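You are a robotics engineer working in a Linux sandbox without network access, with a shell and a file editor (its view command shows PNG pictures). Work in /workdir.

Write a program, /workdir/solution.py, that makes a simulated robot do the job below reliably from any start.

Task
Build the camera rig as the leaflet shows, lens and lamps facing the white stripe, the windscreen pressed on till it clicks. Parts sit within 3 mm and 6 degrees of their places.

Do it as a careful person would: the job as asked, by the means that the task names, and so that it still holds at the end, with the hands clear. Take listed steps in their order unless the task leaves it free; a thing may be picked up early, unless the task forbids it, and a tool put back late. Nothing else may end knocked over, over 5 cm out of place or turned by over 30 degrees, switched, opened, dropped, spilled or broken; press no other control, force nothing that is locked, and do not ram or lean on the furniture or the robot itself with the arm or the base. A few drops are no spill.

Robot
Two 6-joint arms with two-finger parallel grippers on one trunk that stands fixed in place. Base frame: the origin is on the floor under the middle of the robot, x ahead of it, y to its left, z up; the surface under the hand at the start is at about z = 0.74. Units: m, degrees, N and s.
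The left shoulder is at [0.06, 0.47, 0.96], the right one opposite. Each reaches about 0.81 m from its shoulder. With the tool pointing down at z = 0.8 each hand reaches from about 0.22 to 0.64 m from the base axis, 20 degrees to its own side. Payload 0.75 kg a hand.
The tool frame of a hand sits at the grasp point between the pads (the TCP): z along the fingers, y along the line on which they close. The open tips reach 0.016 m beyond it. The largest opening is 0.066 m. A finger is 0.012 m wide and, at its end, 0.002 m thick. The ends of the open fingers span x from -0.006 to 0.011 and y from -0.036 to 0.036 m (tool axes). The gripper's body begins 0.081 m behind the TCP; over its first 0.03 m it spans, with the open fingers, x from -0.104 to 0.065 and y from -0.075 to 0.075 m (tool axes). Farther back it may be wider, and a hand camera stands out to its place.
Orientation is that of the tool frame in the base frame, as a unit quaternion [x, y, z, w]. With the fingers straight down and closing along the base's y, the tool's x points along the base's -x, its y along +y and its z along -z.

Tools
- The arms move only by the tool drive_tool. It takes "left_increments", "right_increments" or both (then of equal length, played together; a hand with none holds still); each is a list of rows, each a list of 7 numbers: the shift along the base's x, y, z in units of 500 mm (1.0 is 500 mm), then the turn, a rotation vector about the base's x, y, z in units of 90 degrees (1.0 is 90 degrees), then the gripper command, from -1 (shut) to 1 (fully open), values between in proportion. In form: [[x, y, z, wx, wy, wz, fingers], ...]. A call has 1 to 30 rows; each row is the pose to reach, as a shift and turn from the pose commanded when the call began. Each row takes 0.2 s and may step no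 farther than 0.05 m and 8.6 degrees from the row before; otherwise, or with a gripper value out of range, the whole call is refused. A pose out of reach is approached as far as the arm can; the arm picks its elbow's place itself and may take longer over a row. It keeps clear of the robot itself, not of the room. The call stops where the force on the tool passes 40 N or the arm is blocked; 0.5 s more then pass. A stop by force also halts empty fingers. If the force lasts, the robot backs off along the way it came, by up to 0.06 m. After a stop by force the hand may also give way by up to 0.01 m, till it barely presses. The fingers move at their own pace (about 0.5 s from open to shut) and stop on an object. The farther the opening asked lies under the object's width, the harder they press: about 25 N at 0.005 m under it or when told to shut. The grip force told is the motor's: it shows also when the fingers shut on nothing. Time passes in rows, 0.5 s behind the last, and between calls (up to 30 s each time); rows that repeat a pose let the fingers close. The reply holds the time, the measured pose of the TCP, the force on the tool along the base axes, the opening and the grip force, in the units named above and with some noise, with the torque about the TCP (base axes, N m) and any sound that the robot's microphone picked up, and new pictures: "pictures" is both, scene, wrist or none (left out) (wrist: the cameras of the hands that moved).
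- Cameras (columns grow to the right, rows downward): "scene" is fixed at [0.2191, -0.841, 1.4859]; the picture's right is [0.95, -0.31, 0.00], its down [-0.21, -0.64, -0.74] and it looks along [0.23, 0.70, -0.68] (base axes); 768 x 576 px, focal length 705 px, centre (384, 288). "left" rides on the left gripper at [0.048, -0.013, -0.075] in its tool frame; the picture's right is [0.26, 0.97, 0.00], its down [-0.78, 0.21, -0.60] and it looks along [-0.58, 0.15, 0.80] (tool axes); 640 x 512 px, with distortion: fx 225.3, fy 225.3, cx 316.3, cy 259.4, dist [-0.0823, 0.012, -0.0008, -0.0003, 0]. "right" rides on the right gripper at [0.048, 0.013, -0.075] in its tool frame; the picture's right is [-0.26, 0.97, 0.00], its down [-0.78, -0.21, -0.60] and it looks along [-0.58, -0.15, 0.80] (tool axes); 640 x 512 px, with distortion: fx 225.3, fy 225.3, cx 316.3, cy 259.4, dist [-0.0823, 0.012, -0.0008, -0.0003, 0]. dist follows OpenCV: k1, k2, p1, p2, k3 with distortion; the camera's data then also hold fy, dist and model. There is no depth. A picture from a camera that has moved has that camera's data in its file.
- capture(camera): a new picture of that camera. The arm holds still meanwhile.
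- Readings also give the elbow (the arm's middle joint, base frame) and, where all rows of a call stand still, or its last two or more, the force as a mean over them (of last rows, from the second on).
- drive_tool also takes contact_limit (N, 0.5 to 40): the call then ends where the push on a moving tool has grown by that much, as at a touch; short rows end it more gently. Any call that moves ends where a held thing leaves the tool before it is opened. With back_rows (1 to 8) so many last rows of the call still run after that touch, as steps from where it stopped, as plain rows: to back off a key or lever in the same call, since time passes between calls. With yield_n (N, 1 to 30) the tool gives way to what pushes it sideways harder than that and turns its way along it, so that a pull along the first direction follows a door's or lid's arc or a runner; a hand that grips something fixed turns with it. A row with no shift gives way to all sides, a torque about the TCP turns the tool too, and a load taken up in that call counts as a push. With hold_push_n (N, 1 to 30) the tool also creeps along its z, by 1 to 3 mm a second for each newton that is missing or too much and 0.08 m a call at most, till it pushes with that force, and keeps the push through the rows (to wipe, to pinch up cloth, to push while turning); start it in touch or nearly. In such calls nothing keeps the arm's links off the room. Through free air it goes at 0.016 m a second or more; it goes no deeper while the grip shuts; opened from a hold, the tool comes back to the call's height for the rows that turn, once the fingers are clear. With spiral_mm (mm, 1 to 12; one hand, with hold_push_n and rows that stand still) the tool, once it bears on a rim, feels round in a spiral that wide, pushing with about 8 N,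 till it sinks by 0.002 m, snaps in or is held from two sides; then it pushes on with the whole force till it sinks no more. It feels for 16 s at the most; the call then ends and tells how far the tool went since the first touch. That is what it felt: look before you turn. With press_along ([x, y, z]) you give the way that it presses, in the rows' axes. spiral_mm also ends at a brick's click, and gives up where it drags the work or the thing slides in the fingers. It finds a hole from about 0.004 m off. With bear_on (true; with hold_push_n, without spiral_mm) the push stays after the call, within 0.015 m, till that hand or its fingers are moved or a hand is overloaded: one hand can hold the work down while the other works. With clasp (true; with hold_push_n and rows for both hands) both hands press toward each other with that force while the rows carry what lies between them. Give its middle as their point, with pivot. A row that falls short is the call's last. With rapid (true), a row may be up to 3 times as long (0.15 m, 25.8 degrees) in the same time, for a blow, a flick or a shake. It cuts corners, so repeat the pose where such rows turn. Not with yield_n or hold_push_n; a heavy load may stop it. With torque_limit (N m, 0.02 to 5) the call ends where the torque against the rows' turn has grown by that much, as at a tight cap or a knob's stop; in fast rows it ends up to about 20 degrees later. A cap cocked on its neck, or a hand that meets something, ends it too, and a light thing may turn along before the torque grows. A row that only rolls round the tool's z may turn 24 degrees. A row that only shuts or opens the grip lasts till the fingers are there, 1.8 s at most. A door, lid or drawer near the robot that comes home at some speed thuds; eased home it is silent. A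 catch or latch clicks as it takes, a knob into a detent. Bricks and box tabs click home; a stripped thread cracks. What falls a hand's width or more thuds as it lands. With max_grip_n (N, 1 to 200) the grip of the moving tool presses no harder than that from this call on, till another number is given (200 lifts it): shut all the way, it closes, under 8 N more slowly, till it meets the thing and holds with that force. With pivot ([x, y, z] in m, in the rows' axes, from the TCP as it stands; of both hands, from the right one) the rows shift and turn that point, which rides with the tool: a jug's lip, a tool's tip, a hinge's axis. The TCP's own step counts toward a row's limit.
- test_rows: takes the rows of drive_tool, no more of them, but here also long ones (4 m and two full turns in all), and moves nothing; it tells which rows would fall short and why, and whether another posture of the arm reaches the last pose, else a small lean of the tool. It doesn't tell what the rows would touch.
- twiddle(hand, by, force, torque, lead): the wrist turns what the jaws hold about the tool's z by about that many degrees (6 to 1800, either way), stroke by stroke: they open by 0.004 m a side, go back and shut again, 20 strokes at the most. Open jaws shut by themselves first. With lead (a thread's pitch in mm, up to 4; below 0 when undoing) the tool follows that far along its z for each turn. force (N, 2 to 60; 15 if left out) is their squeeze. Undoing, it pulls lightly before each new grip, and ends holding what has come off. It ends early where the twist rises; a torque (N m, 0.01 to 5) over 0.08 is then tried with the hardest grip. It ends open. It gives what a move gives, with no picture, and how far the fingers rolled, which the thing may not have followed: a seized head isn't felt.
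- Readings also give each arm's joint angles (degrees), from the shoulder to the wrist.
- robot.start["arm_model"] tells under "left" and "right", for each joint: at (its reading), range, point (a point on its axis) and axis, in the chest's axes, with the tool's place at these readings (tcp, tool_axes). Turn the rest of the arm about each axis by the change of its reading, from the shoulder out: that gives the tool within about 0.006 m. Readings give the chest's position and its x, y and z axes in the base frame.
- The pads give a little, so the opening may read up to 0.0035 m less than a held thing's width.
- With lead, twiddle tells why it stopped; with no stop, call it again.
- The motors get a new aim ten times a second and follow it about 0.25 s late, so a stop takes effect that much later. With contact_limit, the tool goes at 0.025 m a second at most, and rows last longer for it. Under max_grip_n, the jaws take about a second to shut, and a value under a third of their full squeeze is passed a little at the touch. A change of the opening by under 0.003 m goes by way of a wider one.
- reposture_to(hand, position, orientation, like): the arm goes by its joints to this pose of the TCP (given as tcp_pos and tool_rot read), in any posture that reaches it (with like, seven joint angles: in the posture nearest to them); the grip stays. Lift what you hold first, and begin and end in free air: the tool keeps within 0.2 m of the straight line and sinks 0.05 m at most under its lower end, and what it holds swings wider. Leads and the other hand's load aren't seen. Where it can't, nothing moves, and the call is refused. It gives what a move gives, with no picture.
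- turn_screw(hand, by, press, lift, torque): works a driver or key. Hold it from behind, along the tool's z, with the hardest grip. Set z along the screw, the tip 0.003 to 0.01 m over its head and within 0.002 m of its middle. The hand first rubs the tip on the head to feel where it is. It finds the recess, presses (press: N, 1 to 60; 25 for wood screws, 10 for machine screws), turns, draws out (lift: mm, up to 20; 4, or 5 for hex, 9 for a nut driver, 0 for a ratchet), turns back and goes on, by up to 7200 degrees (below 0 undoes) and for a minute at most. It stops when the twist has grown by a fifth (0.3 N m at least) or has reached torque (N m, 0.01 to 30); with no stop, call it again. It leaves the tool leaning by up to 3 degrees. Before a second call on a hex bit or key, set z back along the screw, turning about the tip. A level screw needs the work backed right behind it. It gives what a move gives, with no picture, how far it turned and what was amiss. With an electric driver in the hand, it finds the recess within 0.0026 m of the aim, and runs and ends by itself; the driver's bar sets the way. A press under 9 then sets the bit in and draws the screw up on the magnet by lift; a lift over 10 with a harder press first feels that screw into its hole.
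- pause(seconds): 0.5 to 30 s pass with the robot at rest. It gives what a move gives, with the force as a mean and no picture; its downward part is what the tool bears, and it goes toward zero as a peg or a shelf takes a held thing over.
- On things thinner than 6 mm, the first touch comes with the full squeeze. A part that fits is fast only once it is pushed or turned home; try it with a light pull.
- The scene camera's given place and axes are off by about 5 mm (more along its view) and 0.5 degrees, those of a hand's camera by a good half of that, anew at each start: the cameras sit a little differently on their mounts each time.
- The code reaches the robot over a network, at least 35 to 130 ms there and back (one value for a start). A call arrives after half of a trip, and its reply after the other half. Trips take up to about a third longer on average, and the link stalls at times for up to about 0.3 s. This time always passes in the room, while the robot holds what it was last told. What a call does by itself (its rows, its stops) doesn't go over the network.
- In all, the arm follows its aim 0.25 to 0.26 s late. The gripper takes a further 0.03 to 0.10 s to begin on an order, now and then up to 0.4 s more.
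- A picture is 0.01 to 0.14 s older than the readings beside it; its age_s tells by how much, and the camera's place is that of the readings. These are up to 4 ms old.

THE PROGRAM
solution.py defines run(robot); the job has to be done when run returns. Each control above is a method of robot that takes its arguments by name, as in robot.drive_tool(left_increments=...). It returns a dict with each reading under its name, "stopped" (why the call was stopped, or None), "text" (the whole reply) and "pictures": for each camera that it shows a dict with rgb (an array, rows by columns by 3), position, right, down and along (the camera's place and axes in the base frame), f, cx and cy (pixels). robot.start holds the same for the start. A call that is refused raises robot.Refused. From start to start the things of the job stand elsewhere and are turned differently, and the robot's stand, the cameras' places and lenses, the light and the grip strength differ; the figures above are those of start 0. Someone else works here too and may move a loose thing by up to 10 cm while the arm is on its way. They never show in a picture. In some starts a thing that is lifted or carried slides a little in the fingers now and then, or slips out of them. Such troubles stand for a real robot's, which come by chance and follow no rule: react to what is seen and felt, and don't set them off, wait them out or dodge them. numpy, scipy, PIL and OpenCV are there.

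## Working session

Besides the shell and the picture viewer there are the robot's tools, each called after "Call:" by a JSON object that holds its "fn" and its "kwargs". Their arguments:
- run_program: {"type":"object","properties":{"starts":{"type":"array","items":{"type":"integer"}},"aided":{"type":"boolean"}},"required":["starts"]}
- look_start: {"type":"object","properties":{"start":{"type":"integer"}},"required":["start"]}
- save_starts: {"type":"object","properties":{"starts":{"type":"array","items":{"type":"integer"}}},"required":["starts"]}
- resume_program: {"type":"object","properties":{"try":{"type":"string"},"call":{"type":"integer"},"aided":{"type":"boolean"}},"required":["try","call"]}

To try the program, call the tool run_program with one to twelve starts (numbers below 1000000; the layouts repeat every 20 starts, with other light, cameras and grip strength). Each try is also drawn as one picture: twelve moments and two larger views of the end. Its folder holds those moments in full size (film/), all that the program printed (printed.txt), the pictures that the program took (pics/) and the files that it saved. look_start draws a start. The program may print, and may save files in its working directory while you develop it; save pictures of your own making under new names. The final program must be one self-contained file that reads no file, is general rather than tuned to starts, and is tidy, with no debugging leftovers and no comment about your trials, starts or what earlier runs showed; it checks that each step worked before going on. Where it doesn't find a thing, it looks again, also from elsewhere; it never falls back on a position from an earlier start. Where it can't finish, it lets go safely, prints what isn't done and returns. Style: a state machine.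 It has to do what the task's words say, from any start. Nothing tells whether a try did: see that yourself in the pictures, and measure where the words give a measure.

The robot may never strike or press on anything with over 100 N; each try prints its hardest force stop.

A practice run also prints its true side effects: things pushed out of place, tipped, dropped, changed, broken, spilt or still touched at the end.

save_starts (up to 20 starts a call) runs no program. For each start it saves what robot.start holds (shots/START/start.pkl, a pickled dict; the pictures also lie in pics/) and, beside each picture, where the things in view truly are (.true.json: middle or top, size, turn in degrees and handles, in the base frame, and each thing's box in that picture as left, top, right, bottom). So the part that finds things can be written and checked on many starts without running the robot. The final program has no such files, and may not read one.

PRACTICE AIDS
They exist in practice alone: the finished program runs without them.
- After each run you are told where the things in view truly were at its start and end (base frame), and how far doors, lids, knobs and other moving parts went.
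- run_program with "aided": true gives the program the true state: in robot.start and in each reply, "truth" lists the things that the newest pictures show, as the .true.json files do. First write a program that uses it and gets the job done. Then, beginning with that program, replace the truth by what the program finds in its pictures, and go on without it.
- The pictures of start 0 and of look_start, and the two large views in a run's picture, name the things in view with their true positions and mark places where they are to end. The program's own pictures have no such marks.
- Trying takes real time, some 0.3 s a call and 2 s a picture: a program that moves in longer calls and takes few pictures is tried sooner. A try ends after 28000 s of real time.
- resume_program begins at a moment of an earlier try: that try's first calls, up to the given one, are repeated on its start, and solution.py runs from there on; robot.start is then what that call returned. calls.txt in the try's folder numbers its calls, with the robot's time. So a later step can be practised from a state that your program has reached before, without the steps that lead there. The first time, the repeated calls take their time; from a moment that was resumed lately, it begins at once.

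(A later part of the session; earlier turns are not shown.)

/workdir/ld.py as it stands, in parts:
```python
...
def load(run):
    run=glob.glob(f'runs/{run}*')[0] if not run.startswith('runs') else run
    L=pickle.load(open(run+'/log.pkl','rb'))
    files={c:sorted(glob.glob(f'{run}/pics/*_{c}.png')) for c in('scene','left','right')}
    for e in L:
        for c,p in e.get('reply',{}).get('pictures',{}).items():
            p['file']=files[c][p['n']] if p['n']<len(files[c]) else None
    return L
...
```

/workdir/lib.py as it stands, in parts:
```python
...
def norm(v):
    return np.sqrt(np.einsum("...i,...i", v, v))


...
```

```bash
cd /workdir && cat src/i_job.py
```

```text
# ---------------------------------------------------------------- the job

# Poses of the left hand for the first look round (x, y, z, heading, tilt); the right hand mirrors them.
PARKED = (0.30, 0.50, 1.05, 0, 10)
LOOK_ROUND = (PARKED, (0.48, 0.30, 0.95, 25, -30), (0.37, 0.18, 0.94, -20, -17), (0.41, 0.26, 0.96, -22, 17),
              (0.56, 0.20, 0.95, -7, 33))
SEARCH_POINTS = [(x, y, TABLE_Z) for y in (0.0, 0.22, -0.22, 0.44, -0.44) for x in (0.38, 0.6)]
BESIDE = np.array([[0, 0], [0, 0], [0, 1.2], [0, -1.2], [1.2, 0], [-1.2, 0]]) * MM     # aims of the tries at a mouth
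MOST_SETBACKS = 6       # for one step


class State(enum.Enum):
    SURVEY = enum.auto()
    CHOOSE = enum.auto()
    SEARCH = enum.auto()
    APPROACH = enum.auto()
    GRASP = enum.auto()
    CARRY = enum.auto()
    SET_DOWN = enum.auto()
    INSERT = enum.auto()
    PRESS_HOME = enum.auto()
    CHECK = enum.auto()
    RECOVER = enum.auto()
    FINISH = enum.auto()
    DONE = enum.auto()


def least_gap(shape, place, seat):
    """The twist from a seat to a place in the seat's axes, less the turn that leaves the shape alike; and that turn."""
    local, period = inv(seat) @ place, 2 * np.pi / shape.symmetry if shape.symmetry else 1e-9
    alike = pose(rot_z(period * np.round(np.arctan2(local[1, 0] - local[0, 1], local[0, 0] + local[1, 1]) / period)))
    return gap(local @ inv(alike), np.eye(4)), alike


def squared(shape, T):
    """A part's pose in the tool's axes once the pads have centred it and turned it square."""
    closing = T[1, :3] * [1, 1, 0]
    if shape.symmetry:
        closing[np.abs(closing[:2]).argmin()] = 0
    axis, pads = T[:3, :3] @ unit(closing), pose(p=PAD)
    T = pads @ pose(turn(unit(np.cross(axis, [0, 1, 0])) * np.arccos(min(axis[1], 1)))) @ inv(pads) @ T
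    return shifted(T, [0, -T[1, 3], 0])


class Job:
    """The state machine: each state is the method of its name and gives the next state."""

    def __init__(self, robot):
        self.robot, self.world = robot, World(robot.start)
        self.belief, self.planner, self.driver = self.world.belief, Planner(self.world), Driver(robot, self.world)
        self.lenient = Planner(self.world, margin=-0.5 * MM)        # for a part that is in the hand already
        self.built, self.setbacks = {}, collections.Counter()
        self.step = self.part = self.way = self.lost_at = None
        self.name, self.views, self.unchecked = "left", [], []

    def run(self):
        state = State.SURVEY
        while state is not State.DONE:
            try:
                state = getattr(self, state.name.lower())()
            except (Setback, self.robot.Refused) as setback:
                print(f"{self.step.name if self.step else 'look round'}: {setback}")
                state = State.DONE if state is State.FINISH else State.RECOVER

    # ---- what is at hand

    @property
    def hand(self):
        return self.world.hands[self.name]

    @property
    def holding(self):
        return self.part is not None and self.part.parent is self.hand

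    @property
    def host(self):
        return self.built[self.step.host]

    @property
    def seat(self):
        return self.host.place() @ self.step.seat

    @property
    def clicked(self):
        return "snap" in self.driver.heard or "click" in self.driver.heard

    def loose(self, kind=None):
        return [body for body in self.world.bodies if body.kind in GRIPS and kind in (None, body.kind)
                and body not in self.built.values()]

    # ---- looking

    def see(self, reply, name=None, doubtful=(), calibrate=False):
        """Takes in a hand camera's picture; the last few views are kept for finding things."""
        name = name or self.name
        view = self.world.view(name, reply["pictures"][name], calibrate)
        self.world.observe(view, doubtful)
        return view

    def keep(self, view):
        """Keeps a view for later, with the camera's place as it is now."""
        if view.camera.parent is not None:
            view.camera = self.belief.snapshot(view.camera)
        self.views.append(view)

    def forget_views(self):
        for view in self.views:
            if view.camera not in self.world.cameras.values():
                self.belief.remove(view.camera)
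        self.views = []

    def lose(self, body, view=None):
        """Gives up a thing's place; a picture that should have shown it may show where it is now."""
        self.lost_at = np.r_[body.middle()[:2], TABLE_Z]
        self.setbacks[self.step] += 1
        self.world.remove(body)
        if body is self.part:
            self.part = None
        if view:
            self.keep(view)

    # ---- moving

    def posted(self, name, x, y, z, heading, tilt):
        chain = self.world.hands[name].chain
        return chain.inverse(pose(aimed(-chain.sign * heading * DEG, tilt * DEG), (x, -chain.sign * y, z)))

    def travel(self, name, goal, look=False):
        """Takes an arm to the joint readings, clear of all things; the other arm is parked first."""
        for other in HANDS:
            if other != name:
                self.park(other)
        self.name = name
        return self.follow_route(name, goal, look)

    def follow_route(self, name, goal, look=False):
        path = self.planner.route(name, goal, self.driver.arms[name].opening or self.world.openings[name],
                                  self.part if self.holding else None)
        if path is None:
            raise Setback("no clear way")
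        return self.driver.travel({name: path}, look)

    def park(self, name):
        goal = self.posted(name, *PARKED)
        if np.abs(self.world.hands[name].q - goal).max() > 5 * DEG:
            self.follow_route(name, goal)

    def reading(self, name, tool):
        return self.driver.arms[name].readings([tool])[0]

    def back_off(self, look=False):
        return self.driver.glide(self.name, [backed(self.hand.place(), STANDOFF)], look, 20 * MM)

    def let_go(self):
        """Relaxes the arm, opens the fingers, draws them back and looks at the part."""
        self.driver.push(self.name, np.zeros(3), np.zeros(3))
        self.belief.attach(self.part, self.host if self.way.seats else None)
        self.driver.grip(self.name, self.world.openings[self.name] + LET_GO_BY + 2 * MM)
        self.belief.loosen(self.part, spread(1.0, 2.0))
        return self.see(self.back_off(look=True), doubtful=[self.part])

    # ---- the part in the hand

    def feel_part(self):
        if self.world.openings[self.name] < self.held_width - 4 * MM:
            raise Setback("the part has slipped out")

    def see_held(self, reply, guesses=()):
        """Takes in a picture with the part in the hand, where it may have slid between the pads."""
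        self.feel_part()
        before = self.part.T
        self.belief.loosen(self.part, spread(1.5, 0.2, 1.5, 0.5, 3.0, 0.5))
        view = self.see(reply)
        if view.shares.get(self.part, 0) < GOOD_FIT:
            trials = [self.world.trial(view, self.part.shape, self.hand.place() @ T, spread(5.0, 8.0), [self.part])
                      for T in [before, *guesses] * 2]
            self.part.T = inv(self.hand.place()) @ max(trials, key=lambda trial: trial[0])[1]
            self.belief.loosen(self.part, spread(3.0, 4.0))
            if (self.world.track(view, self.part) or 0) < GOOD_FIT:
                raise Setback("can't see how the part sits in the hand")
        if (np.abs(gap(self.part.T, before)) < spread(1.0, 1.5)).all():
            self.belief.pin(self.part, before, spread(0.5, 0.7))
        return view

    def aim(self, height, beside=(0, 0)):
        """The tool's pose that has the part's foot a height over its seat."""
        alike = least_gap(self.part.shape, self.part.place(), self.seat)[1]
        return self.seat @ pose(p=(*beside, height)) @ alike @ inv(self.part.T)

    def miss(self):
        """How the part lies against its seat."""
        return least_gap(self.part.shape, self.part.place(), self.seat)[0]

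    def creep_to(self, height, beside=(0, 0), look=False, slack=1.2):
        sigma = spread(0.3, 0.3, slack, 0.7, 0.7, 0.6 if self.part.shape.symmetry else 5.0)
        return self.driver.creep(self.name, self.aim(height, beside), self.part.T[:3, 3], -self.seat[:3, 2], sigma, look)

    # ---- states

    def survey(self):
        """Looks round with both hands and finds the things."""
        reply = self.robot.start
        for number, post in enumerate((None,) + LOOK_ROUND):
            if post:
                reply = self.driver.travel({name: [self.posted(name, *post)] for name in HANDS}, look=True)
            for name in HANDS:
                view = self.world.view(name, reply["pictures"][name], calibrate=number < 3)
                self.keep(view)
                if not self.world.of_kind("base"):
                    find_base(self.world, view)
                self.world.observe(view)
            if post is PARKED:
                self.keep(self.world.view("scene", self.robot.capture(camera="scene")["pictures"]["scene"]))
                self.world.observe(self.views[-1])
        take_stock(self.world, self.views)
        self.forget_views()
        self.unchecked = self.loose()
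        return State.CHOOSE

    def choose(self):
        """Picks the next step, its part and the way to take it."""
        self.part = None
        self.step = next((step for step in STEPS if step.name not in self.built), None)
        if self.step is None or self.setbacks[self.step] > MOST_SETBACKS:
            return State.FINISH
        if not self.world.of_kind("base") or not self.world.of_kind("leaflet") or not self.loose(self.step.kind):
            return State.SEARCH
        self.built["base"], = self.world.of_kind("base")
        while self.unchecked:
            self.part = self.unchecked.pop()
            self.way = self.part in self.world.bodies and self.planner.rescue(self.part, self.built["base"])
            if self.way:
                self.rescuing = True
                return State.APPROACH
        self.rescuing = False
        parts = self.loose(self.step.kind)
        parts = [part for part in parts if overlaps(part.shape, self.seat, [part])] or parts
        ways = {part: self.planner.pick(part, self.seat, self.step) or self.lenient.pick(part, self.seat, self.step)
                for part in parts}
        self.way = cheapest(ways.values())
        if self.way is None:
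            for part in ways:
                self.lose(part)
            raise Setback("no way to take the part")
        self.part = next(part for part, way in ways.items() if way is self.way)
        return State.APPROACH

    def search(self):
        """Looks for what is missing: in the last picture, around where it was, then all over the table."""
        points = ([] if self.lost_at is None else [self.lost_at] * 3) + SEARCH_POINTS
        for point in [None] + points:
            if point is not None:
                lookout = self.planner.lookout(np.array(point), [view.camera.place()[:3, 3] for view in self.views])
                if lookout is None:
                    continue
                self.keep(self.see(self.travel(*lookout, look=True)))
            missing = take_stock(self.world, self.views[-3:]) if self.views else STOCK
            if "base" not in missing and "leaflet" not in missing and self.loose(self.step.kind):
                self.forget_views()
                return State.CHOOSE
        self.forget_views()
        self.setbacks[self.step] += MOST_SETBACKS // 2
        raise Setback("the part isn't to be seen")

    def approach(self):
        """Brings the open fingers round the part, with a look from afar and one from close by."""
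        part, way = self.part, self.way
        self.driver.arms[way.hand].opening = min(way.width + OPEN_BY, FULL_OPENING)
        planned = part.place()
        reply = self.travel(way.hand, self.reading(way.hand, backed(planned @ way.tool, STANDOFF)), look=True)
        self.belief.loosen(part, spread(2.0, 2.0, 0.3, 0.3, 0.3, 3.0))
        view = self.see(reply, doubtful=[part], calibrate=True)
        other_way = turned_over(self.world, view, part)
        if other_way is not None:
            self.lose(part)
            adopt(self.world, [view], part.kind, other_way, spread(1.5, 1.5))
            return State.CHOOSE
        if view.shares.get(part, 0) < GOOD_FIT:
            self.lose(part, view)
            return State.SEARCH
        tool = part.place() @ way.tool
        view = self.see(self.driver.glide(way.hand, [backed(tool, STANDOFF - 8 * MM), backed(tool, 12 * MM)], True))
        if view.shares.get(part, 0) < GOOD_FIT:
            self.lose(part, self.see(self.back_off(look=True)))
            return State.SEARCH
        for _ in range(3):
            tool = part.place() @ way.tool
            self.driver.creep(way.hand, tool, PAD, tool[:3, 2], spread(0.5, 0.5, 0.8, 1.0, 1.0, 1.0))
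            if (np.abs(gap(inv(tool) @ self.hand.place(), np.eye(4))) < spread(1.8, 1.2, 1.8, 2.0, 3.0, 2.0)).all():
                break
        return State.GRASP

    def grasp(self):
        """Shuts the fingers, checks the width, lifts the part and looks at how it sits."""
        part, self.origin = self.part, self.part.place()
        self.driver.grip(self.name, 0)
        self.held_width = self.world.openings[self.name]
        if not min(grip[1] for grip in GRIPS[part.kind]) * MM - 4.5 * MM < self.held_width < self.way.width + 3 * MM:
            self.belief.loosen(part, spread(3.0, 3.0, 0.5, 1.0, 1.0, 8.0))
            self.driver.grip(self.name, self.way.width + OPEN_BY)
            raise Setback("the fingers missed the part")
        self.belief.attach(part, self.hand)
        self.belief.loosen(part, spread(0.8, 1.0, 0.8, 1.5, 1.5, 2.0))
        guesses = [squared(part.shape, part.T), part.T]
        part.T = guesses[0]
        self.see_held(self.driver.glide(self.name, [shifted(self.hand.place(), LIFT * UP)], look=True), guesses)
        return State.CARRY

    def carry(self):
        """Plans anew for the grasp as it is, and carries the part over its seat or its stop."""
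        part = self.part
        if not self.rescuing:
            grasp = {self.name: Grasps(inv(part.T)[None], np.array([self.held_width]), np.zeros(1))}
            square = np.abs(part.T[1, :2]).max() > np.cos(7 * DEG) or not part.shape.symmetry
            way = (self.lenient.onward if square else self.lenient.stop)(part, grasp, self.seat, self.step)
            self.setbacks[self.step] += way is None or way.seats < self.way.seats
            self.way = way or dataclasses.replace(self.way, target=self.origin, seats=False)
        height = HOVER + self.way.seats * self.step.depth * MM
        tool = shifted(self.way.target, height * UP) @ inv(part.T)
        reply = self.travel(self.name, self.reading(self.name, tool), look=True)
        if self.way.seats and self.host.parent is not None:
            self.belief.loosen(self.host, spread(0.2, 0.7))
        self.see_held(reply)
        return State.INSERT if self.way.seats else State.SET_DOWN

    def set_down(self):
        """Stands the part on the table."""
        part = self.part
        self.driver.slide(self.name, [shifted(self.way.target, h * UP) @ inv(part.T) for h in (12 * MM, -2 * MM)])
        self.driver.push(self.name, -1.5 * UP, part.T[:3, 3])
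        view = self.let_go()
        if view.shares.get(part, 0) < GOOD_FIT:
            self.lose(part, view)
            return State.SEARCH
        self.belief.pin(part, resting(part, TABLE_Z), RESTING * [100, 100, 2, 2, 2, 100])
        return State.CHOOSE

    def insert(self):
        """Lines the part up over the mouth by sight and lets it in; from the rim it looks and tries again."""
        depth = self.step.depth * MM
        inside = max(depth - 6 * MM, depth / 2)
        self.driver.heard = ""
        self.see_held(self.driver.glide(self.name, [self.aim(depth + 10 * MM)], look=True, pace=10 * MM))
        self.see_held(self.creep_to(depth + 5 * MM, look=True))
        for beside in BESIDE:
            for height in (3.5, 3.0, 2.5):
                miss = self.miss() - np.r_[beside, np.zeros(4)]
                if norm(miss[:2]) < 0.8 * MM and norm(miss[3:]) < 2.5 * DEG and miss[2] < depth + 7 * MM:
                    break
                self.creep_to(min(miss[2], depth + height * MM), beside)
            self.creep_to(inside - 1.5 * MM, beside, slack=0.8)
            if self.sink(3, inside):
                return State.PRESS_HOME
            self.see_held(self.driver.push(self.name, np.zeros(3), np.zeros(3), look=True))
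            if self.miss()[2] < inside:
                return State.PRESS_HOME
            self.see_held(self.driver.glide(self.name, [self.aim(depth + 5 * MM)], look=True))
        raise Setback("the part won't go in")

    def sink(self, force, height):
        """Pushes the part on for as long as it yields. Tells whether it has got below a height over its seat."""
        before = np.inf
        while height < self.miss()[2] < before - 0.8 * MM:
            before = self.miss()[2]
            self.driver.push(self.name, -force * UP, self.part.T[:3, 3])
        return self.miss()[2] <= height

    def press_home(self):
        """Slides the part down to its seat and presses it there; the windscreen has to click."""
        self.driver.slide(self.name, [shifted(self.hand.place(), -self.miss()[2] * self.seat[:3, 2])])
        for force in (3, 7, 12, 17):
            self.driver.push(self.name, -force * UP, self.part.T[:3, 3])
            if self.clicked if self.step.kind == "windscreen" else self.sink(force, 2.5 * MM) or force > 5:
                break
        return State.CHECK

    def check(self):
        """Lets go and makes sure by sight that the part sits in its place."""
        part, view = self.part, self.let_go()
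        if view.shares.get(part, 0) < GOOD_FIT:
            print(self.step.name, "not confirmed")
        miss, alike = least_gap(part.shape, part.place(), self.seat)
        if norm(miss[:2]) > 3 * MM or miss[2] > 4.5 * MM or norm(miss[3:]) > 6 * DEG:
            self.belief.attach(part, None)
            raise Setback("the part isn't in its place")
        part.T = part.T @ inv(alike)
        self.belief.pin(part, self.step.seat, spread(0.4, 0.4, 3.0 if part.kind == "filter" else 0.4, 0.6, 0.6, 1.2))
        self.built[self.step.name] = part
        return State.CHOOSE

    def recover(self):
        """Gets the hand clear after a setback, and goes on unless there were too many."""
        self.setbacks[self.step] += 1
        if self.holding and self.world.openings[self.name] < self.held_width - 4 * MM:
            self.lose(self.part)
            self.driver.arms[self.name].opening = FULL_OPENING
        if self.setbacks[self.step] > MOST_SETBACKS:
            return State.FINISH
        if self.holding:
            self.driver.push(self.name, np.zeros(3), np.zeros(3))
            self.driver.glide(self.name, [shifted(self.hand.place(), HOVER * UP)])
            return State.CARRY
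        if self.planner.arm_clearance(self.name, self.hand.place()[None], self.hand.q[None], FULL_OPENING) < AMPLE:
            self.back_off()
        return State.CHOOSE

    def finish(self):
        """Draws the hands clear and tells what isn't done."""
        print("Not done:" if self.step else "The rig is built.", ", ".join(s.name for s in STEPS if s.name not in self.built))
        for name in HANDS:
            self.park(name)
        return State.DONE


def run(robot):
    Job(robot).run()
```

```bash
cd /workdir && cat ld.py; ls runs | tr '\n' ' '; cat > mv.py <<'E'
import sys,pickle,numpy as np,glob
for d in sorted(sum((glob.glob('runs/%s*'%a) for a in sys.argv[1:]),[])):
    try: log=pickle.load(open(d+'/log.pkl','rb'))
    except Exception as e: continue
    last={}
    print('##',d)
    for i,e in enumerate(log):
        r=e.get('reply')
        if not r or not r.get('truth'): continue
        tr=r['truth']
        if i==0 and '-v' in sys.argv: print(tr[0] if isinstance(tr,list) else tr)
        for t in tr:
            n=t['name']; p=np.array(t.get('middle') or t.get('centre') or t.get('top'))
            if n in last and np.linalg.norm(p-last[n][0])>0.012 and abs(p[2]-last[n][0][2])<0.003:
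                dist=min(np.linalg.norm(np.array(r[h+'_tcp_pos'])-last[n][0]) for h in('left','right'))
                if p[2]<0.80: print(' ',n,'call',last[n][1],'->',i,'t %.0f'%r['clock'],last[n][0],p,'tcp dist %.2f'%dist)
            last[n]=(p,i)
E
python mv.py 009_start20 -v | cut -c1-600; python mv.py 009 010 011 012 013 014 | cut -c1-200 | head -70
```

```text
import pickle,glob,cv2,numpy as np
np.set_printoptions(precision=3,suppress=True,linewidth=170)
def load(run):
    run=glob.glob(f'runs/{run}*')[0] if not run.startswith('runs') else run
    L=pickle.load(open(run+'/log.pkl','rb'))
    files={c:sorted(glob.glob(f'{run}/pics/*_{c}.png')) for c in('scene','left','right')}
    for e in L:
        for c,p in e.get('reply',{}).get('pictures',{}).items():
            p['file']=files[c][p['n']] if p['n']<len(files[c]) else None
    return L
def rgb(p): return cv2.imread(p['file'])[...,::-1].copy()
002_start1 003_start0 004_start14 005_start14 006_start14 007_start14 007_start27 008_start14 009_start20 009_start21 009_start23 009_start25 009_start27 009_start29 009_start31 009_start33 009_start36 009_start38 010_start43 011_start63 012_start63 013_start63 014_start40 014_start41 014_start47 ## runs/009_start20
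{'name': 'rig base', 'centre': [0.538, -0.055, 0.751], 'size': [0.34, 0.12, 0.022], 'yaw': -88.0, 'tilt': 0, 'foot_top_z': [0.74, 0.762]}
  blue battery call 0 -> 0 t 0 [0.311 0.216 0.764] [0.645 0.257 0.764] tcp dist 0.34
  lamp pole call 0 -> 0 t 0 [0.445 0.19  0.788] [ 0.405 -0.294  0.788] tcp dist 0.36
  panel lamp call 0 -> 0 t 0 [0.34  0.4   0.777] [ 0.486 -0.493  0.777] tcp dist 0.42
  amber filter call 0 -> 0 t 0 [0.444 0.28  0.781] [ 0.422 -0.383  0.781] tcp dist 0.39
  blue battery call 0 -> 0 t 0 [0.645 0.257 0.764] [ 0.528 -0.323  0.764] tcp dist 0.52
  blue battery call 0 -> 1 t 3 [ 0.528 -0.323  0.764] [0.311 0.216 0.764] tcp dist 0.41
  lamp pole call 0 -> 1 t 3 [ 0.405 -0.294  0.788] [0.445 0.19  0.788] tcp dist 0.35
  panel lamp call 0 -> 1 t 3 [ 0.486 -0.493  0.777] [0.34  0.4   0.777] tcp dist 0.33
  amber filter call 0 -> 1 t 3 [ 0.422 -0.383  0.781] [0.444 0.28  0.781] tcp dist 0.32
  blue battery call 1 -> 1 t 3 [0.311 0.216 0.764] [0.645 0.257 0.764] tcp dist 0.41
  lamp pole call 1 -> 1 t 3 [0.445 0.19  0.788] [ 0.405 -0.294  0.788] tcp dist 0.43
  panel lamp call 1 -> 1 t 3 [0.34  0.4   0.777] [ 0.486 -0.493  0.777] tcp dist 0.30
  amber filter call 1 -> 1 t 3 [0.444 0.28  0.781] [ 0.422 -0.383  0.781] tcp dist 0.38
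  blue battery call 1 -> 1 t 3 [0.645 0.257 0.764] [ 0.528 -0.323  0.764] tcp dist 0.51
  blue battery call 1 -> 2 t 5 [ 0.528 -0.323  0.764] [0.311 0.216 0.764] tcp dist 0.19
  lamp pole call 1 -> 2 t 5 [ 0.405 -0.294  0.788] [0.445 0.19  0.788] tcp dist 0.18
  panel lamp call 1 -> 2 t 5 [ 0.486 -0.493  0.777] [0.34  0.4   0.777] tcp dist 0.26
  amber filter call 1 -> 2 t 5 [ 0.422 -0.383  0.781] [0.444 0.28  0.781] tcp dist 0.20
  blue battery call 2 -> 2 t 5 [0.311 0.216 0.764] [0.645 0.257 0.764] tcp dist 0.26
  lamp pole call 2 -> 2 t 5 [0.445 0.19  0.788] [ 0.405 -0.294  0.788] tcp dist 0.20
  panel lamp call 2 -> 2 t 5 [0.34  0.4   0.777] [ 0.486 -0.493  0.777] tcp dist 0.24
  amber filter call 2 -> 2 t 5 [0.444 0.28  0.781] [ 0.422 -0.383  0.781] tcp dist 0.17
  blue battery call 2 -> 2 t 5 [0.645 0.257 0.764] [ 0.528 -0.323  0.764] tcp dist 0.26
  blue battery call 2 -> 3 t 7 [ 0.528 -0.323  0.764] [0.311 0.216 0.764] tcp dist 0.27
  lamp pole call 2 -> 3 t 7 [ 0.405 -0.294  0.788] [0.445 0.19  0.788] tcp dist 0.19
  panel lamp call 2 -> 3 t 7 [ 0.486 -0.493  0.777] [0.34  0.4   0.777] tcp dist 0.37
  amber filter call 2 -> 3 t 7 [ 0.422 -0.383  0.781] [0.444 0.28  0.781] tcp dist 0.26
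  blue battery call 3 -> 3 t 7 [0.311 0.216 0.764] [0.645 0.257 0.764] tcp dist 0.18
  lamp pole call 3 -> 3 t 7 [0.445 0.19  0.788] [ 0.405 -0.294  0.788] tcp dist 0.16
  panel lamp call 3 -> 3 t 7 [0.34  0.4   0.777] [ 0.486 -0.493  0.777] tcp dist 0.27
  amber filter call 3 -> 3 t 7 [0.444 0.28  0.781] [ 0.422 -0.383  0.781] tcp dist 0.20
  blue battery call 3 -> 3 t 7 [0.645 0.257 0.764] [ 0.528 -0.323  0.764] tcp dist 0.33
  blue battery call 3 -> 4 t 9 [ 0.528 -0.323  0.764] [0.311 0.216 0.764] tcp dist 0.23
  lamp pole call 3 -> 4 t 9 [ 0.405 -0.294  0.788] [0.445 0.19  0.788] tcp dist 0.17
  panel lamp call 3 -> 4 t 9 [ 0.486 -0.493  0.777] [0.34  0.4   0.777] tcp dist 0.30
  amber filter call 3 -> 4 t 9 [ 0.422 -0.383  0.781] [0.444 0.28  0.781] tcp dist 0.21
  blue battery call 4 -> 4 t 9 [0.311 0.216 0.764] [0.645 0.257 0.764] tcp dist 0.22
  lamp pole call 4 -> 4 t 9 [0.445 0.19  0.788] [ 0.405 -0.294  0.788] tcp dist 0.19
  panel lamp call 4 -> 4 t 9 [0.34  0.4   0.777] [ 0.486 -0.493  0.777] tcp dist 0.24
  amber filter call 4 -> 4 t 9 [0.444 0.28  0.781] [ 0.422 -0.383  0.781] tcp dist 0.18
  blue battery call 4 -> 4 t 9 [0.645 0.257 0.764] [ 0.528 -0.323  0.764] tcp dist 0.31
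  blue battery call 4 -> 5 t 11 [ 0.528 -0.323  0.764] [0.311 0.216 0.764] tcp dist 0.22
  lamp pole call 4 -> 5 t 11 [ 0.405 -0.294  0.788] [0.445 0.19  0.788] tcp dist 0.24
  panel lamp call 4 -> 5 t 11 [ 0.486 -0.493  0.777] [0.34  0.4   0.777] tcp dist 0.35
  amber filter call 4 -> 5 t 11 [ 0.422 -0.383  0.781] [0.444 0.28  0.781] tcp dist 0.28
  blue battery call 5 -> 5 t 11 [0.311 0.216 0.764] [0.645 0.257 0.764] tcp dist 0.31
  lamp pole call 5 -> 5 t 11 [0.445 0.19  0.788] [ 0.405 -0.294  0.788] tcp dist 0.19
  panel lamp call 5 -> 5 t 11 [0.34  0.4   0.777] [ 0.486 -0.493  0.777] tcp dist 0.34
  amber filter call 5 -> 5 t 11 [0.444 0.28  0.781] [ 0.422 -0.383  0.781] tcp dist 0.21
  blue battery call 5 -> 5 t 11 [0.645 0.257 0.764] [ 0.528 -0.323  0.764] tcp dist 0.21
## runs/009_start20
  blue battery call 0 -> 0 t 0 [0.311 0.216 0.764] [0.645 0.257 0.764] tcp dist 0.34
  lamp pole call 0 -> 0 t 0 [0.445 0.19  0.788] [ 0.405 -0.294  0.788] tcp dist 0.36
  panel lamp call 0 -> 0 t 0 [0.34  0.4   0.777] [ 0.486 -0.493  0.777] tcp dist 0.42
  amber filter call 0 -> 0 t 0 [0.444 0.28  0.781] [ 0.422 -0.383  0.781] tcp dist 0.39
  blue battery call 0 -> 0 t 0 [0.645 0.257 0.764] [ 0.528 -0.323  0.764] tcp dist 0.52
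  blue battery call 0 -> 1 t 3 [ 0.528 -0.323  0.764] [0.311 0.216 0.764] tcp dist 0.41
  lamp pole call 0 -> 1 t 3 [ 0.405 -0.294  0.788] [0.445 0.19  0.788] tcp dist 0.35
  panel lamp call 0 -> 1 t 3 [ 0.486 -0.493  0.777] [0.34  0.4   0.777] tcp dist 0.33
  amber filter call 0 -> 1 t 3 [ 0.422 -0.383  0.781] [0.444 0.28  0.781] tcp dist 0.32
  blue battery call 1 -> 1 t 3 [0.311 0.216 0.764] [0.645 0.257 0.764] tcp dist 0.41
  lamp pole call 1 -> 1 t 3 [0.445 0.19  0.788] [ 0.405 -0.294  0.788] tcp dist 0.43
  panel lamp call 1 -> 1 t 3 [0.34  0.4   0.777] [ 0.486 -0.493  0.777] tcp dist 0.30
  amber filter call 1 -> 1 t 3 [0.444 0.28  0.781] [ 0.422 -0.383  0.781] tcp dist 0.38
  blue battery call 1 -> 1 t 3 [0.645 0.257 0.764] [ 0.528 -0.323  0.764] tcp dist 0.51
  blue battery call 1 -> 2 t 5 [ 0.528 -0.323  0.764] [0.311 0.216 0.764] tcp dist 0.19
  lamp pole call 1 -> 2 t 5 [ 0.405 -0.294  0.788] [0.445 0.19  0.788] tcp dist 0.18
  panel lamp call 1 -> 2 t 5 [ 0.486 -0.493  0.777] [0.34  0.4   0.777] tcp dist 0.26
  amber filter call 1 -> 2 t 5 [ 0.422 -0.383  0.781] [0.444 0.28  0.781] tcp dist 0.20
  blue battery call 2 -> 2 t 5 [0.311 0.216 0.764] [0.645 0.257 0.764] tcp dist 0.26
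  lamp pole call 2 -> 2 t 5 [0.445 0.19  0.788] [ 0.405 -0.294  0.788] tcp dist 0.20
  panel lamp call 2 -> 2 t 5 [0.34  0.4   0.777] [ 0.486 -0.493  0.777] tcp dist 0.24
  amber filter call 2 -> 2 t 5 [0.444 0.28  0.781] [ 0.422 -0.383  0.781] tcp dist 0.17
  blue battery call 2 -> 2 t 5 [0.645 0.257 0.764] [ 0.528 -0.323  0.764] tcp dist 0.26
  blue battery call 2 -> 3 t 7 [ 0.528 -0.323  0.764] [0.311 0.216 0.764] tcp dist 0.27
  lamp pole call 2 -> 3 t 7 [ 0.405 -0.294  0.788] [0.445 0.19  0.788] tcp dist 0.19
  panel lamp call 2 -> 3 t 7 [ 0.486 -0.493  0.777] [0.34  0.4   0.777] tcp dist 0.37
  amber filter call 2 -> 3 t 7 [ 0.422 -0.383  0.781] [0.444 0.28  0.781] tcp dist 0.26
  blue battery call 3 -> 3 t 7 [0.311 0.216 0.764] [0.645 0.257 0.764] tcp dist 0.18
  lamp pole call 3 -> 3 t 7 [0.445 0.19  0.788] [ 0.405 -0.294  0.788] tcp dist 0.16
  panel lamp call 3 -> 3 t 7 [0.34  0.4   0.777] [ 0.486 -0.493  0.777] tcp dist 0.27
  amber filter call 3 -> 3 t 7 [0.444 0.28  0.781] [ 0.422 -0.383  0.781] tcp dist 0.20
  blue battery call 3 -> 3 t 7 [0.645 0.257 0.764] [ 0.528 -0.323  0.764] tcp dist 0.33
  blue battery call 3 -> 4 t 9 [ 0.528 -0.323  0.764] [0.311 0.216 0.764] tcp dist 0.23
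  lamp pole call 3 -> 4 t 9 [ 0.405 -0.294  0.788] [0.445 0.19  0.788] tcp dist 0.17
  panel lamp call 3 -> 4 t 9 [ 0.486 -0.493  0.777] [0.34  0.4   0.777] tcp dist 0.30
  amber filter call 3 -> 4 t 9 [ 0.422 -0.383  0.781] [0.444 0.28  0.781] tcp dist 0.21
  blue battery call 4 -> 4 t 9 [0.311 0.216 0.764] [0.645 0.257 0.764] tcp dist 0.22
  lamp pole call 4 -> 4 t 9 [0.445 0.19  0.788] [ 0.405 -0.294  0.788] tcp dist 0.19
  panel lamp call 4 -> 4 t 9 [0.34  0.4   0.777] [ 0.486 -0.493  0.777] tcp dist 0.24
  amber filter call 4 -> 4 t 9 [0.444 0.28  0.781] [ 0.422 -0.383  0.781] tcp dist 0.18
  blue battery call 4 -> 4 t 9 [0.645 0.257 0.764] [ 0.528 -0.323  0.764] tcp dist 0.31
  blue battery call 4 -> 5 t 11 [ 0.528 -0.323  0.764] [0.311 0.216 0.764] tcp dist 0.22
  lamp pole call 4 -> 5 t 11 [ 0.405 -0.294  0.788] [0.445 0.19  0.788] tcp dist 0.24
  panel lamp call 4 -> 5 t 11 [ 0.486 -0.493  0.777] [0.34  0.4   0.777] tcp dist 0.35
  amber filter call 4 -> 5 t 11 [ 0.422 -0.383  0.781] [0.444 0.28  0.781] tcp dist 0.28
  blue battery call 5 -> 5 t 11 [0.311 0.216 0.764] [0.645 0.257 0.764] tcp dist 0.31
  lamp pole call 5 -> 5 t 11 [0.445 0.19  0.788] [ 0.405 -0.294  0.788] tcp dist 0.19
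  panel lamp call 5 -> 5 t 11 [0.34  0.4   0.777] [ 0.486 -0.493  0.777] tcp dist 0.34
  amber filter call 5 -> 5 t 11 [0.444 0.28  0.781] [ 0.422 -0.383  0.781] tcp dist 0.21
  blue battery call 5 -> 5 t 11 [0.645 0.257 0.764] [ 0.528 -0.323  0.764] tcp dist 0.21
## runs/009_start21
  blue battery call 0 -> 0 t 0 [0.257 0.438 0.764] [0.511 0.297 0.764] tcp dist 0.34
  lamp pole call 0 -> 0 t 0 [0.395 0.29  0.788] [ 0.355 -0.163  0.788] tcp dist 0.25
  panel lamp call 0 -> 0 t 0 [0.609 0.404 0.777] [ 0.641 -0.347  0.777] tcp dist 0.40
  amber filter call 0 -> 0 t 0 [0.394 0.38  0.781] [ 0.355 -0.253  0.781] tcp dist 0.29
  blue battery call 0 -> 0 t 0 [0.511 0.297 0.764] [ 0.535 -0.341  0.764] tcp dist 0.32
  blue battery call 0 -> 1 t 3 [ 0.535 -0.341  0.764] [0.257 0.438 0.764] tcp dist 0.41
  lamp pole call 0 -> 1 t 3 [ 0.355 -0.163  0.788] [0.395 0.29  0.788] tcp dist 0.44
  panel lamp call 0 -> 1 t 3 [ 0.641 -0.347  0.777] [0.609 0.404 0.777] tcp dist 0.47
  amber filter call 0 -> 1 t 3 [ 0.355 -0.253  0.781] [0.394 0.38  0.781] tcp dist 0.38
  blue battery call 1 -> 1 t 3 [0.257 0.438 0.764] [0.511 0.297 0.764] tcp dist 0.30
  lamp pole call 1 -> 1 t 3 [0.395 0.29  0.788] [ 0.355 -0.163  0.788] tcp dist 0.35
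  panel lamp call 1 -> 1 t 3 [0.609 0.404 0.777] [ 0.641 -0.347  0.777] tcp dist 0.42
  amber filter call 1 -> 1 t 3 [0.394 0.38  0.781] [ 0.355 -0.253  0.781] tcp dist 0.31
  blue battery call 1 -> 1 t 3 [0.511 0.297 0.764] [ 0.535 -0.341  0.764] tcp dist 0.41
  blue battery call 1 -> 2 t 5 [ 0.535 -0.341  0.764] [0.257 0.438 0.764] tcp dist 0.20
  lamp pole call 1 -> 2 t 5 [ 0.355 -0.163  0.788] [0.395 0.29  0.788] tcp dist 0.25
  panel lamp call 1 -> 2 t 5 [ 0.641 -0.347  0.777] [0.609 0.404 0.777] tcp dist 0.24
  amber filter call 1 -> 2 t 5 [ 0.355 -0.253  0.781] [0.394 0.38  0.781] tcp dist 0.22Traceback (most recent call last):
  File "/workdir/mv.py", line 16, in <module>
    if p[2]<0.80: print(' ',n,'call',last[n][1],'->',i,'t %.0f'%r['clock'],last[n][0],p,'tcp dist %.2f'%dist)
                  ~~~~~^^^^^^^^^^^^^^^^^^^^^^^^^^^^^^^^^^^^^^^^^^^^^^^^^^^^^^^^^^^^^^^^^^^^^^^^^^^^^^^^^^^^^^
BrokenPipeError: [Errno 32] Broken pipe
```

```bash
cd /workdir && cat > mv.py <<'E'
import sys,pickle,numpy as np,glob
for d in sorted(sum((glob.glob('runs/%s*'%a) for a in sys.argv[1:]),[])):
    try: log=pickle.load(open(d+'/log.pkl','rb'))
    except Exception as e: continue
    seen={}; out=[]; prev=0
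    for i,e in enumerate(log):
        r=e.get('reply')
        if not r or not r.get('truth'): continue
        for t in r['truth']:
            n=t['name']; p=np.array(t['centre']); old=seen.setdefault(n,[])
            if i and old and min(np.linalg.norm(p-o) for o in old)>0.012 and t['foot_top_z'][0]<0.7425:
                dist=min(np.linalg.norm(np.array(r[h+'_tcp_pos'])-p) for h in('left','right'))
                out.append('  %s call %d->%d t %.0f %s tilt %s tcp dist %.2f'%(n,prev,i,r['clock'],p,t['tilt'],dist))
            old.append(p)
        prev=i
    print('##',d,*out[:6],sep='\n' if out else ' ')
E
python mv.py 009 010 011 012 013 014 | cut -c1-160; grep -n "^[0-9]* [0-9]* ==" runs/014_start47/trace.txt | head -8
```

```text
## runs/009_start20
## runs/009_start21
## runs/009_start23
## runs/009_start25
##
runs/009_start27
  parts block call 4->5 t 11 [0.31  0.358 0.749] tilt 0 tcp dist 0.35
## runs/009_start29
##
runs/009_start31
  parts block call 4->5 t 11 [ 0.374 -0.333  0.749] tilt 0 tcp dist 0.30
## runs/009_start33
## runs/009_start36
## runs/009_start38
##
runs/010_start43
  video camera call 16->17 t 66 [ 0.28  -0.109  0.808] tilt 90 tcp dist 0.04
  video camera call 21->22 t 80 [0.347 0.004 0.782] tilt 90 tcp dist 0.11
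  video camera call 23->24 t 83 [0.365 0.015 0.782] tilt 90 tcp dist 0.10
  video camera call 27->28 t 90 [0.38  0.07  0.782] tilt 130 tcp dist 0.16
## runs/011_start63
## runs/012_start63
##
runs/013_start63
  blue battery call 247->248 t 446 [0.509 0.238 0.764] tilt 1 tcp dist 0.03
  blue battery call 258->259 t 465 [0.529 0.218 0.764] tilt 1 tcp dist 0.03
  blue battery call 298->299 t 537 [ 0.271 -0.018  0.764] tilt 0 tcp dist 0.03
##
runs/014_start40
  shutter remote call 31->32 t 102 [ 0.511 -0.398  0.769] tilt 3 tcp dist 0.02
  parts block call 51->52 t 139 [ 0.374 -0.35   0.749] tilt 0 tcp dist 0.31
  blue battery call 307->308 t 578 [0.329 0.019 0.764] tilt 0 tcp dist 0.02
##
runs/014_start41
  shutter remote call 30->31 t 103 [0.266 0.04  0.768] tilt 1 tcp dist 0.02
  video camera call 110->111 t 225 [ 0.323 -0.036  0.774] tilt 1 tcp dist 0.05
  parts block call 350->351 t 652 [ 0.314 -0.212  0.749] tilt 0 tcp dist 0.27
##
runs/014_start47
  parts block call 2->3 t 9 [ 0.292 -0.122  0.749] tilt 0 tcp dist 0.33
  panel lamp call 16->17 t 72 [ 0.471 -0.295  0.777] tilt 0 tcp dist 0.04
  panel lamp call 30->31 t 108 [0.352 0.021 0.777] tilt 1 tcp dist 0.02
  video camera call 67->68 t 182 [0.279 0.191 0.773] tilt 0 tcp dist 0.10
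7:6 17 == riser lamp right cost 9.1 stop lean 50>50 w 36
29:21 77 == riser lamp left cost 8.3 stop lean 30>30 w 40
51:35 113 == riser riser left cost 1.5 seats lean 10>10 w 38
81:51 145 == remote remote right cost 0.4 seats lean 10>10 w 28
110:66 174 == camera camera left cost 1.5 seats lean 10>10 w 42
116:68 182 == camera camera left cost 1.6 seats lean 0>0 w 42
149:87 213 == drive drive left cost 1.0 seats lean 10>10 w 10
180:104 240 == camera battery battery left cost 1.6 seats lean 20>20 w 15
```

```bash
cd /workdir && cat tr.py; grep -n "==" runs/014_start41/trace.txt | head -5; awk 'NR>=75 && NR<=175' runs/014_start41/trace.txt | cut -c1-110
```

```text
"""tr.py RUN [from to] : compact trace; with call numbers the full lines"""
import sys,glob,re
L=open(glob.glob(f'runs/{sys.argv[1]}*/trace.txt')[0]).read().split('\n')[:-1]
if len(sys.argv)>2:
    for l in L:
        if int(sys.argv[2])<=int(l.split()[0])<=int(sys.argv[3]): print(re.sub(r' +',' ',l).replace('-0.0','0').replace(' 0.0',' 0'))
else:
    out=''
    for l in L:
        w=l.split()
        if w[2]=='==': out+='\n'+' '.join(w[:2]+w[3:])+' :'
        elif w[2]=='SETBACK': out+=' !!['+w[0]+' '+' '.join(w[4:])[:60]+']'
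        elif w[2]=='see':
            m=re.findall(r'([a-z]{3})(\d+)',l.split('|')[1]);k=out.split('\n')[-1].split();kind=k[k.index('cost')-2][:3] if 'cost' in k else ''
            out+=' '+w[3]+'='+('/'.join(v for n,v in m if n==kind) or '-')
        elif w[2] in('creep','push'): out+=' '+w[2][0]+('(click)' if 'click' in l else '')
        elif w[3]=='->' and w[4] in('SEARCH','PRESS_HOME','FINISH'): out+=' '+w[4][:5]+w[0]
        if 'sound' in l: out+=' {'+l.split('sound')[1][:30]+'}'
    print(out)
7:6 18 == riser riser left cost 4.3 seats lean 40>40 w 38
37:23 77 == remote remote right cost 5.6 stop lean 10>10 w 28
59:35 107 == remote remote left cost 1.5 seats lean 30>30 w 28
134:86 180 == remote remote left cost 1.9 seats lean 28>30 w 28
165:103 204 == camera camera left cost 8.4 stop lean 10>10 w 42
44 132     see l17 miss 1.1 -1.0 25.3 -0.0 -0.0 -0.3 | bas74 rem79
45 133   creep 2 miss 1.6 -0.3 17.0 -0.1 0.5 0.0 | F 0.9 -1.0 -0.1 w 26.8
45 133     see l18 miss 1.4 -0.1 17.5 -0.5 0.5 -0.0 | bas76 rem82
46 134   creep 1 miss -0.4 2.0 15.8 0.2 0.8 -0.5 | F -1.6 1.6 0.6 w 26.8
47 135   creep 1 miss 1.0 -0.0 14.8 -0.3 0.4 -0.4 | F -2.7 2.7 0.7 w 26.8
48 136   creep 1 miss -1.9 -0.9 14.2 -0.6 1.3 -0.1 | F -1.5 1.8 0.9 w 26.8
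49 137   creep 2 miss -2.8 -0.8 13.7 -0.8 1.1 -0.2 | F -7.3 6.5 9.0 w 26.8
50 138   push 1 miss -2.6 -0.5 13.7 -0.7 1.2 0.1 | F -1.2 1.8 5.2 w 26.8
51 139   push 2 miss -2.1 -0.2 13.5 -0.6 1.2 0.4 | F 0.1 -0.2 2.4 w 26.8
51 139     see l19 miss -2.1 -0.0 13.6 -0.8 1.2 0.4 | bas79 rem83
52 141   travel 3 miss -0.2 -0.5 19.5 -0.2 -0.2 0.0 | F -5.0 5.2 -0.6 w 26.8
52 141     see l20 miss -0.4 -0.4 19.5 -0.3 -0.2 -0.0 | bas75 rem82
53 142   creep 2 miss -2.5 -1.9 13.1 -0.5 -0.0 -0.6 | F -4.9 3.6 7.0 w 26.8
54 143   push 1 miss -2.6 -2.2 13.0 -0.5 0.1 -0.5 | F -2.1 2.4 9.6 w 26.8
55 144   push 2 miss -2.3 -2.2 13.1 -0.4 -0.2 -1.0 | F -1.3 0.8 3.4 w 26.8
55 144     see l21 miss -2.1 -0.1 13.4 3.7 -0.3 -1.2 | bas76 rem84
56 146   travel 4 miss 0.1 2.0 13.2 0.3 0.0 0.2 | F 5.9 -5.9 -2.4 w 26.8
56 146     see l22 miss 0.1 2.4 13.9 -0.5 -0.1 -0.1 | bas82 rem84
57 148   creep 2 miss -0.0 1.8 13.8 -0.5 0.1 0.1 | F -0.8 0.3 0.4 w 26.8
58 149   creep 2 miss -2.0 0.8 13.1 -1.1 0.3 -0.4 | F -4.2 3.4 5.4 w 26.8
59 149   push 1 miss -0.8 2.3 10.6 -0.8 0.4 0.1 | F 4.2 -2.9 0.4 w 26.8
60 150   push 1 miss -0.9 2.2 10.5 -0.8 0.6 0.4 | F 6.4 -4.8 0.6 w 26.8
61 151   push 2 miss -1.0 1.8 10.7 -0.9 0.8 0.6 | F 1.3 -0.3 -0.6 w 26.8
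61 151     see l23 miss -0.9 2.4 10.0 0.9 0.8 0.5 | bas79 rem89
62 153   travel 3 miss 0.7 0.7 17.6 0.1 -0.3 0.1 | F -0.2 -0.7 -3.3 w 26.8
62 153     see l24 miss 0.5 -0.1 17.7 -0.9 -0.4 0.0 | bas79 rem85
63 154   creep 2 miss -2.3 -2.0 20.1 -1.0 0.2 -0.2 | F 1.3 -1.3 -0.4 w 26.8
64 156   creep 2 miss -0.0 1.3 13.1 -0.9 -0.2 -0.5 | F 3.0 -1.9 0.3 w 26.8
65 156   creep 1 miss 0.3 0.5 13.7 -1.2 -0.1 -0.1 | F -1.6 2.0 0.5 w 26.8
66 157   creep 2 miss -1.3 -2.4 14.1 -2.1 0.4 0.1 | F -1.7 1.4 3.9 w 26.8
67 158   push 1 miss -1.1 -2.1 14.1 -2.0 1.2 0.5 | F 5.1 -4.0 3.8 w 26.8
68 160   push 2 miss -1.2 -2.1 14.0 -2.5 1.1 0.1 | F 5.2 -4.7 -0.8 w 26.8
68 160     see l25 miss -1.0 -2.2 14.0 -2.9 1.1 0.1 | bas80 rem85
69 161   travel 3 miss -1.0 -0.6 25.0 0.0 0.5 0.1 | F -5.1 5.7 1.3 w 26.8
69 161     see l26 miss -0.9 -0.9 24.9 -0.1 0.4 -0.1 | bas77 rem86
70 163   creep 2 miss 1.9 -1.4 19.1 -0.0 -0.1 0.4 | F -3.3 4.3 1.0 w 26.8
71 164   creep 1 miss -1.0 -1.4 17.7 0.1 0.3 -0.1 | F 0.4 0.1 1.3 w 26.8
72 165   creep 2 miss -0.4 2.2 12.7 0.3 0.1 -0.3 | F -0.1 -0.7 2.8 w 26.8
73 166   creep 2 miss -0.6 2.3 10.3 -0.1 -0.2 -0.3 | F -3.1 0.6 3.0 w 26.8
74 166   push 1 miss -0.8 2.4 8.7 0.2 0.1 -0.0 | F 5.4 -3.8 1.9 w 26.8
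75 167   push 1 miss -0.8 2.3 8.1 0.3 0.4 0.2 | F 4.0 -2.0 2.7 w 26.8
76 168   push 2 miss -0.9 2.2 8.4 0.5 0.7 0.4 | F -2.0 3.6 -0.5 w 26.8
76 168     see l27 miss -0.8 2.5 8.2 1.3 0.8 0.4 | bas79 rem88
77 170   travel 3 miss -1.0 0.4 16.4 -0.2 -0.1 -0.1 | F 4.6 -4.4 -2.8 w 26.8
77 170     see l28 miss -1.3 -0.0 16.7 -0.9 -0.1 -0.2 | bas79 rem84
78 172   creep 3 miss -1.4 1.7 8.9 -0.4 -0.3 -0.0 | F -4.9 5.5 1.9 w 26.8
79 173   push 1 miss -0.7 2.1 4.9 -0.0 -0.0 0.1 | F 10.4 -8.9 1.8 w 26.8
79 173 insert -> PRESS_HOME
80 173   slide 1 miss -0.6 2.2 4.7 -0.0 0.0 0.1 | F 1.7 0.1 1.6 w 26.8
81 174   push 1 miss -0.2 2.8 3.1 0.4 0.3 0.3 | F 7.2 -5.3 2.9 w 26.8
82 175   push 1 miss -0.1 3.1 2.9 0.5 0.4 0.4 | F 9.4 -7.5 1.9 w 26.8
83 176   push 2 miss -0.5 3.8 1.1 1.2 1.2 0.7 | F 12.4 -9.8 6.5 w 26.8
83 176 press_home -> CHECK
84 177   push 3 miss -0.5 3.7 1.2 1.2 1.2 0.5 | F 5.4 -3.8 -2.3 w 26.8
85 178   grip 2 seat -0.5 3.7 1.2 1.2 1.2 0.5 | F 2.2 -2.5 -1.4 w 35.9
86 180   travel 5 seat -0.5 3.7 1.2 1.2 1.2 0.5 | F 5.2 -5.5 -2.7 w 35.9
86 180     see l29 seat -0.9 2.9 1.6 1.9 0.5 -1.2 | bas84 rem69
86 180 SETBACK check the part isn't in its place
86 180 recover -> CHOOSE
86 180 == remote remote left cost 1.9 seats lean 28>30 w 28
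87 182   travel 4 tool -2.5 1.3 -57.2 0.4 -0.2 -0.1 | F -5.7 5.0 0.9 w 42.0
87 182     see l30 tool -1.6 1.2 -57.8 0.5 -0.2 -0.0 | bas80 rem65
88 185   travel 5 tool -0.9 0.3 -12.8 0.1 0.0 -0.3 | F -6.0 5.3 1.1 w 42.0
88 185     see l31 tool -1.6 0.5 -12.5 0.2 0.7 -0.6 | bas77 rem63
89 186   creep 2 tool -1.1 -0.4 0.2 -0.1 -0.5 0.0 | F -5.8 4.9 1.6 w 42.0
89 186 approach -> GRASP
90 187   grip 2 tool -2.4 -0.6 0.1 -0.2 -0.5 -0.1 | F -5.5 5.7 1.7 w 27.1
91 189   travel 6 miss 0.7 3.6 41.1 1.9 -0.4 -1.1 | F 3.7 -3.3 -2.7 w 27.0
91 189     see l32 miss -0.2 1.8 40.9 0.5 -0.0 -0.7 | bas76 rem74
91 189 grasp -> CARRY
92 191   travel 3 miss -2.4 1.6 40.3 -0.2 0.3 -0.4 | F -5.4 5.1 -0.3 w 27.0
92 191     see l33 miss -2.5 1.6 40.4 -0.5 0.4 -0.4 | bas76 rem76
92 191 carry -> INSERT
93 193   travel 3 miss -0.1 -2.4 28.2 -0.4 0.4 -0.1 | F -2.8 2.1 1.6 w 27.0
93 193     see l34 miss 0.0 -2.2 28.5 -0.6 0.3 -0.0 | bas76 rem80
94 194   creep 3 miss 1.6 0.7 17.5 -0.2 0.3 -0.2 | F 0.7 -0.2 1.1 w 27.0
94 194     see l35 miss 1.6 0.6 17.3 0.2 0.3 -0.2 | bas74 rem80
95 196   creep 1 miss 0.4 1.3 14.3 0.1 0.8 -0.2 | F -2.3 2.7 1.1 w 27.0
96 196   creep 1 miss -1.1 -0.1 14.1 -0.4 1.2 -0.0 | F 0.6 -0.6 2.4 w 27.0
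97 197   creep 1 miss -0.6 1.6 12.8 -0.3 0.7 -0.8 | F -3.9 3.7 0.6 w 27.0
98 198   creep 2 miss -0.7 1.9 6.3 -0.1 0.8 -0.4 | F -3.5 3.1 0.8 w 27.0
98 198 insert -> PRESS_HOME
99 199   slide 1 miss -0.8 1.6 1.1 -0.5 0.5 -0.4 | F -7.6 6.9 4.7 w 27.0
100 200   push 1 miss -0.5 2.1 1.2 -0.1 0.6 0.0 | F 2.3 -0.9 3.8 w 27.0
100 200 press_home -> CHECK
101 201   push 2 miss -0.6 2.0 3.1 0.0 0.5 0.3 | F -3.0 3.1 -0.7 w 27.0
102 202   grip 2 seat -0.6 2.0 3.1 0.0 0.5 0.3 | F -1.2 1.7 0.3 w 35.8
103 204   travel 5 seat -0.6 2.0 3.1 0.0 0.5 0.3 | F 4.8 -4.1 -1.8 w 35.8
103 204     see l36 seat -0.2 1.3 2.5 -0.7 -0.1 -1.0 | bas81 rem61
103 204 check -> CHOOSE
103 204 == camera camera left cost 8.4 stop lean 10>10 w 42
104 209   travel 18 tool -1.4 1.0 -59.9 0.4 -0.6 0.2 | F 0.6 -1.5 2.4 w 55.9
104 209     see l37 tool -1.0 0.9 -60.2 0.5 -0.7 0.0 | ris85 cam75
105 212   travel 6 tool -0.2 1.5 -13.1 -0.0 -0.2 -0.1 | F -2.0 2.7 1.1 w 55.9
105 212     see l38 tool -0.2 1.3 -13.0 -0.1 -0.3 -0.1 | cam78 ris81
106 213   creep 2 tool -2.7 -0.5 -1.6 -0.4 -0.5 0.0 | F 0.5 0.4 1.3 w 55.9
107 214   creep 2 tool 0.5 -0.0 0.9 -0.6 0.4 0.0 | F -1.2 1.4 1.1 w 55.9
107 214 approach -> GRASP
108 216   grip 2 tool 1.0 0.1 1.1 -0.6 0.6 0.0 | F -0.8 0.1 4.9 w 41.9
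109 218   travel 6 inhand -1.7 0.0 -1.3 -0.0 -0.6 0.0 | F 0.4 -1.0 -6.7 w 41.9
109 218     see l39 inhand -1.7 -0.5 -1.2 0.6 -0.6 -0.1 | ris81 cam78
```

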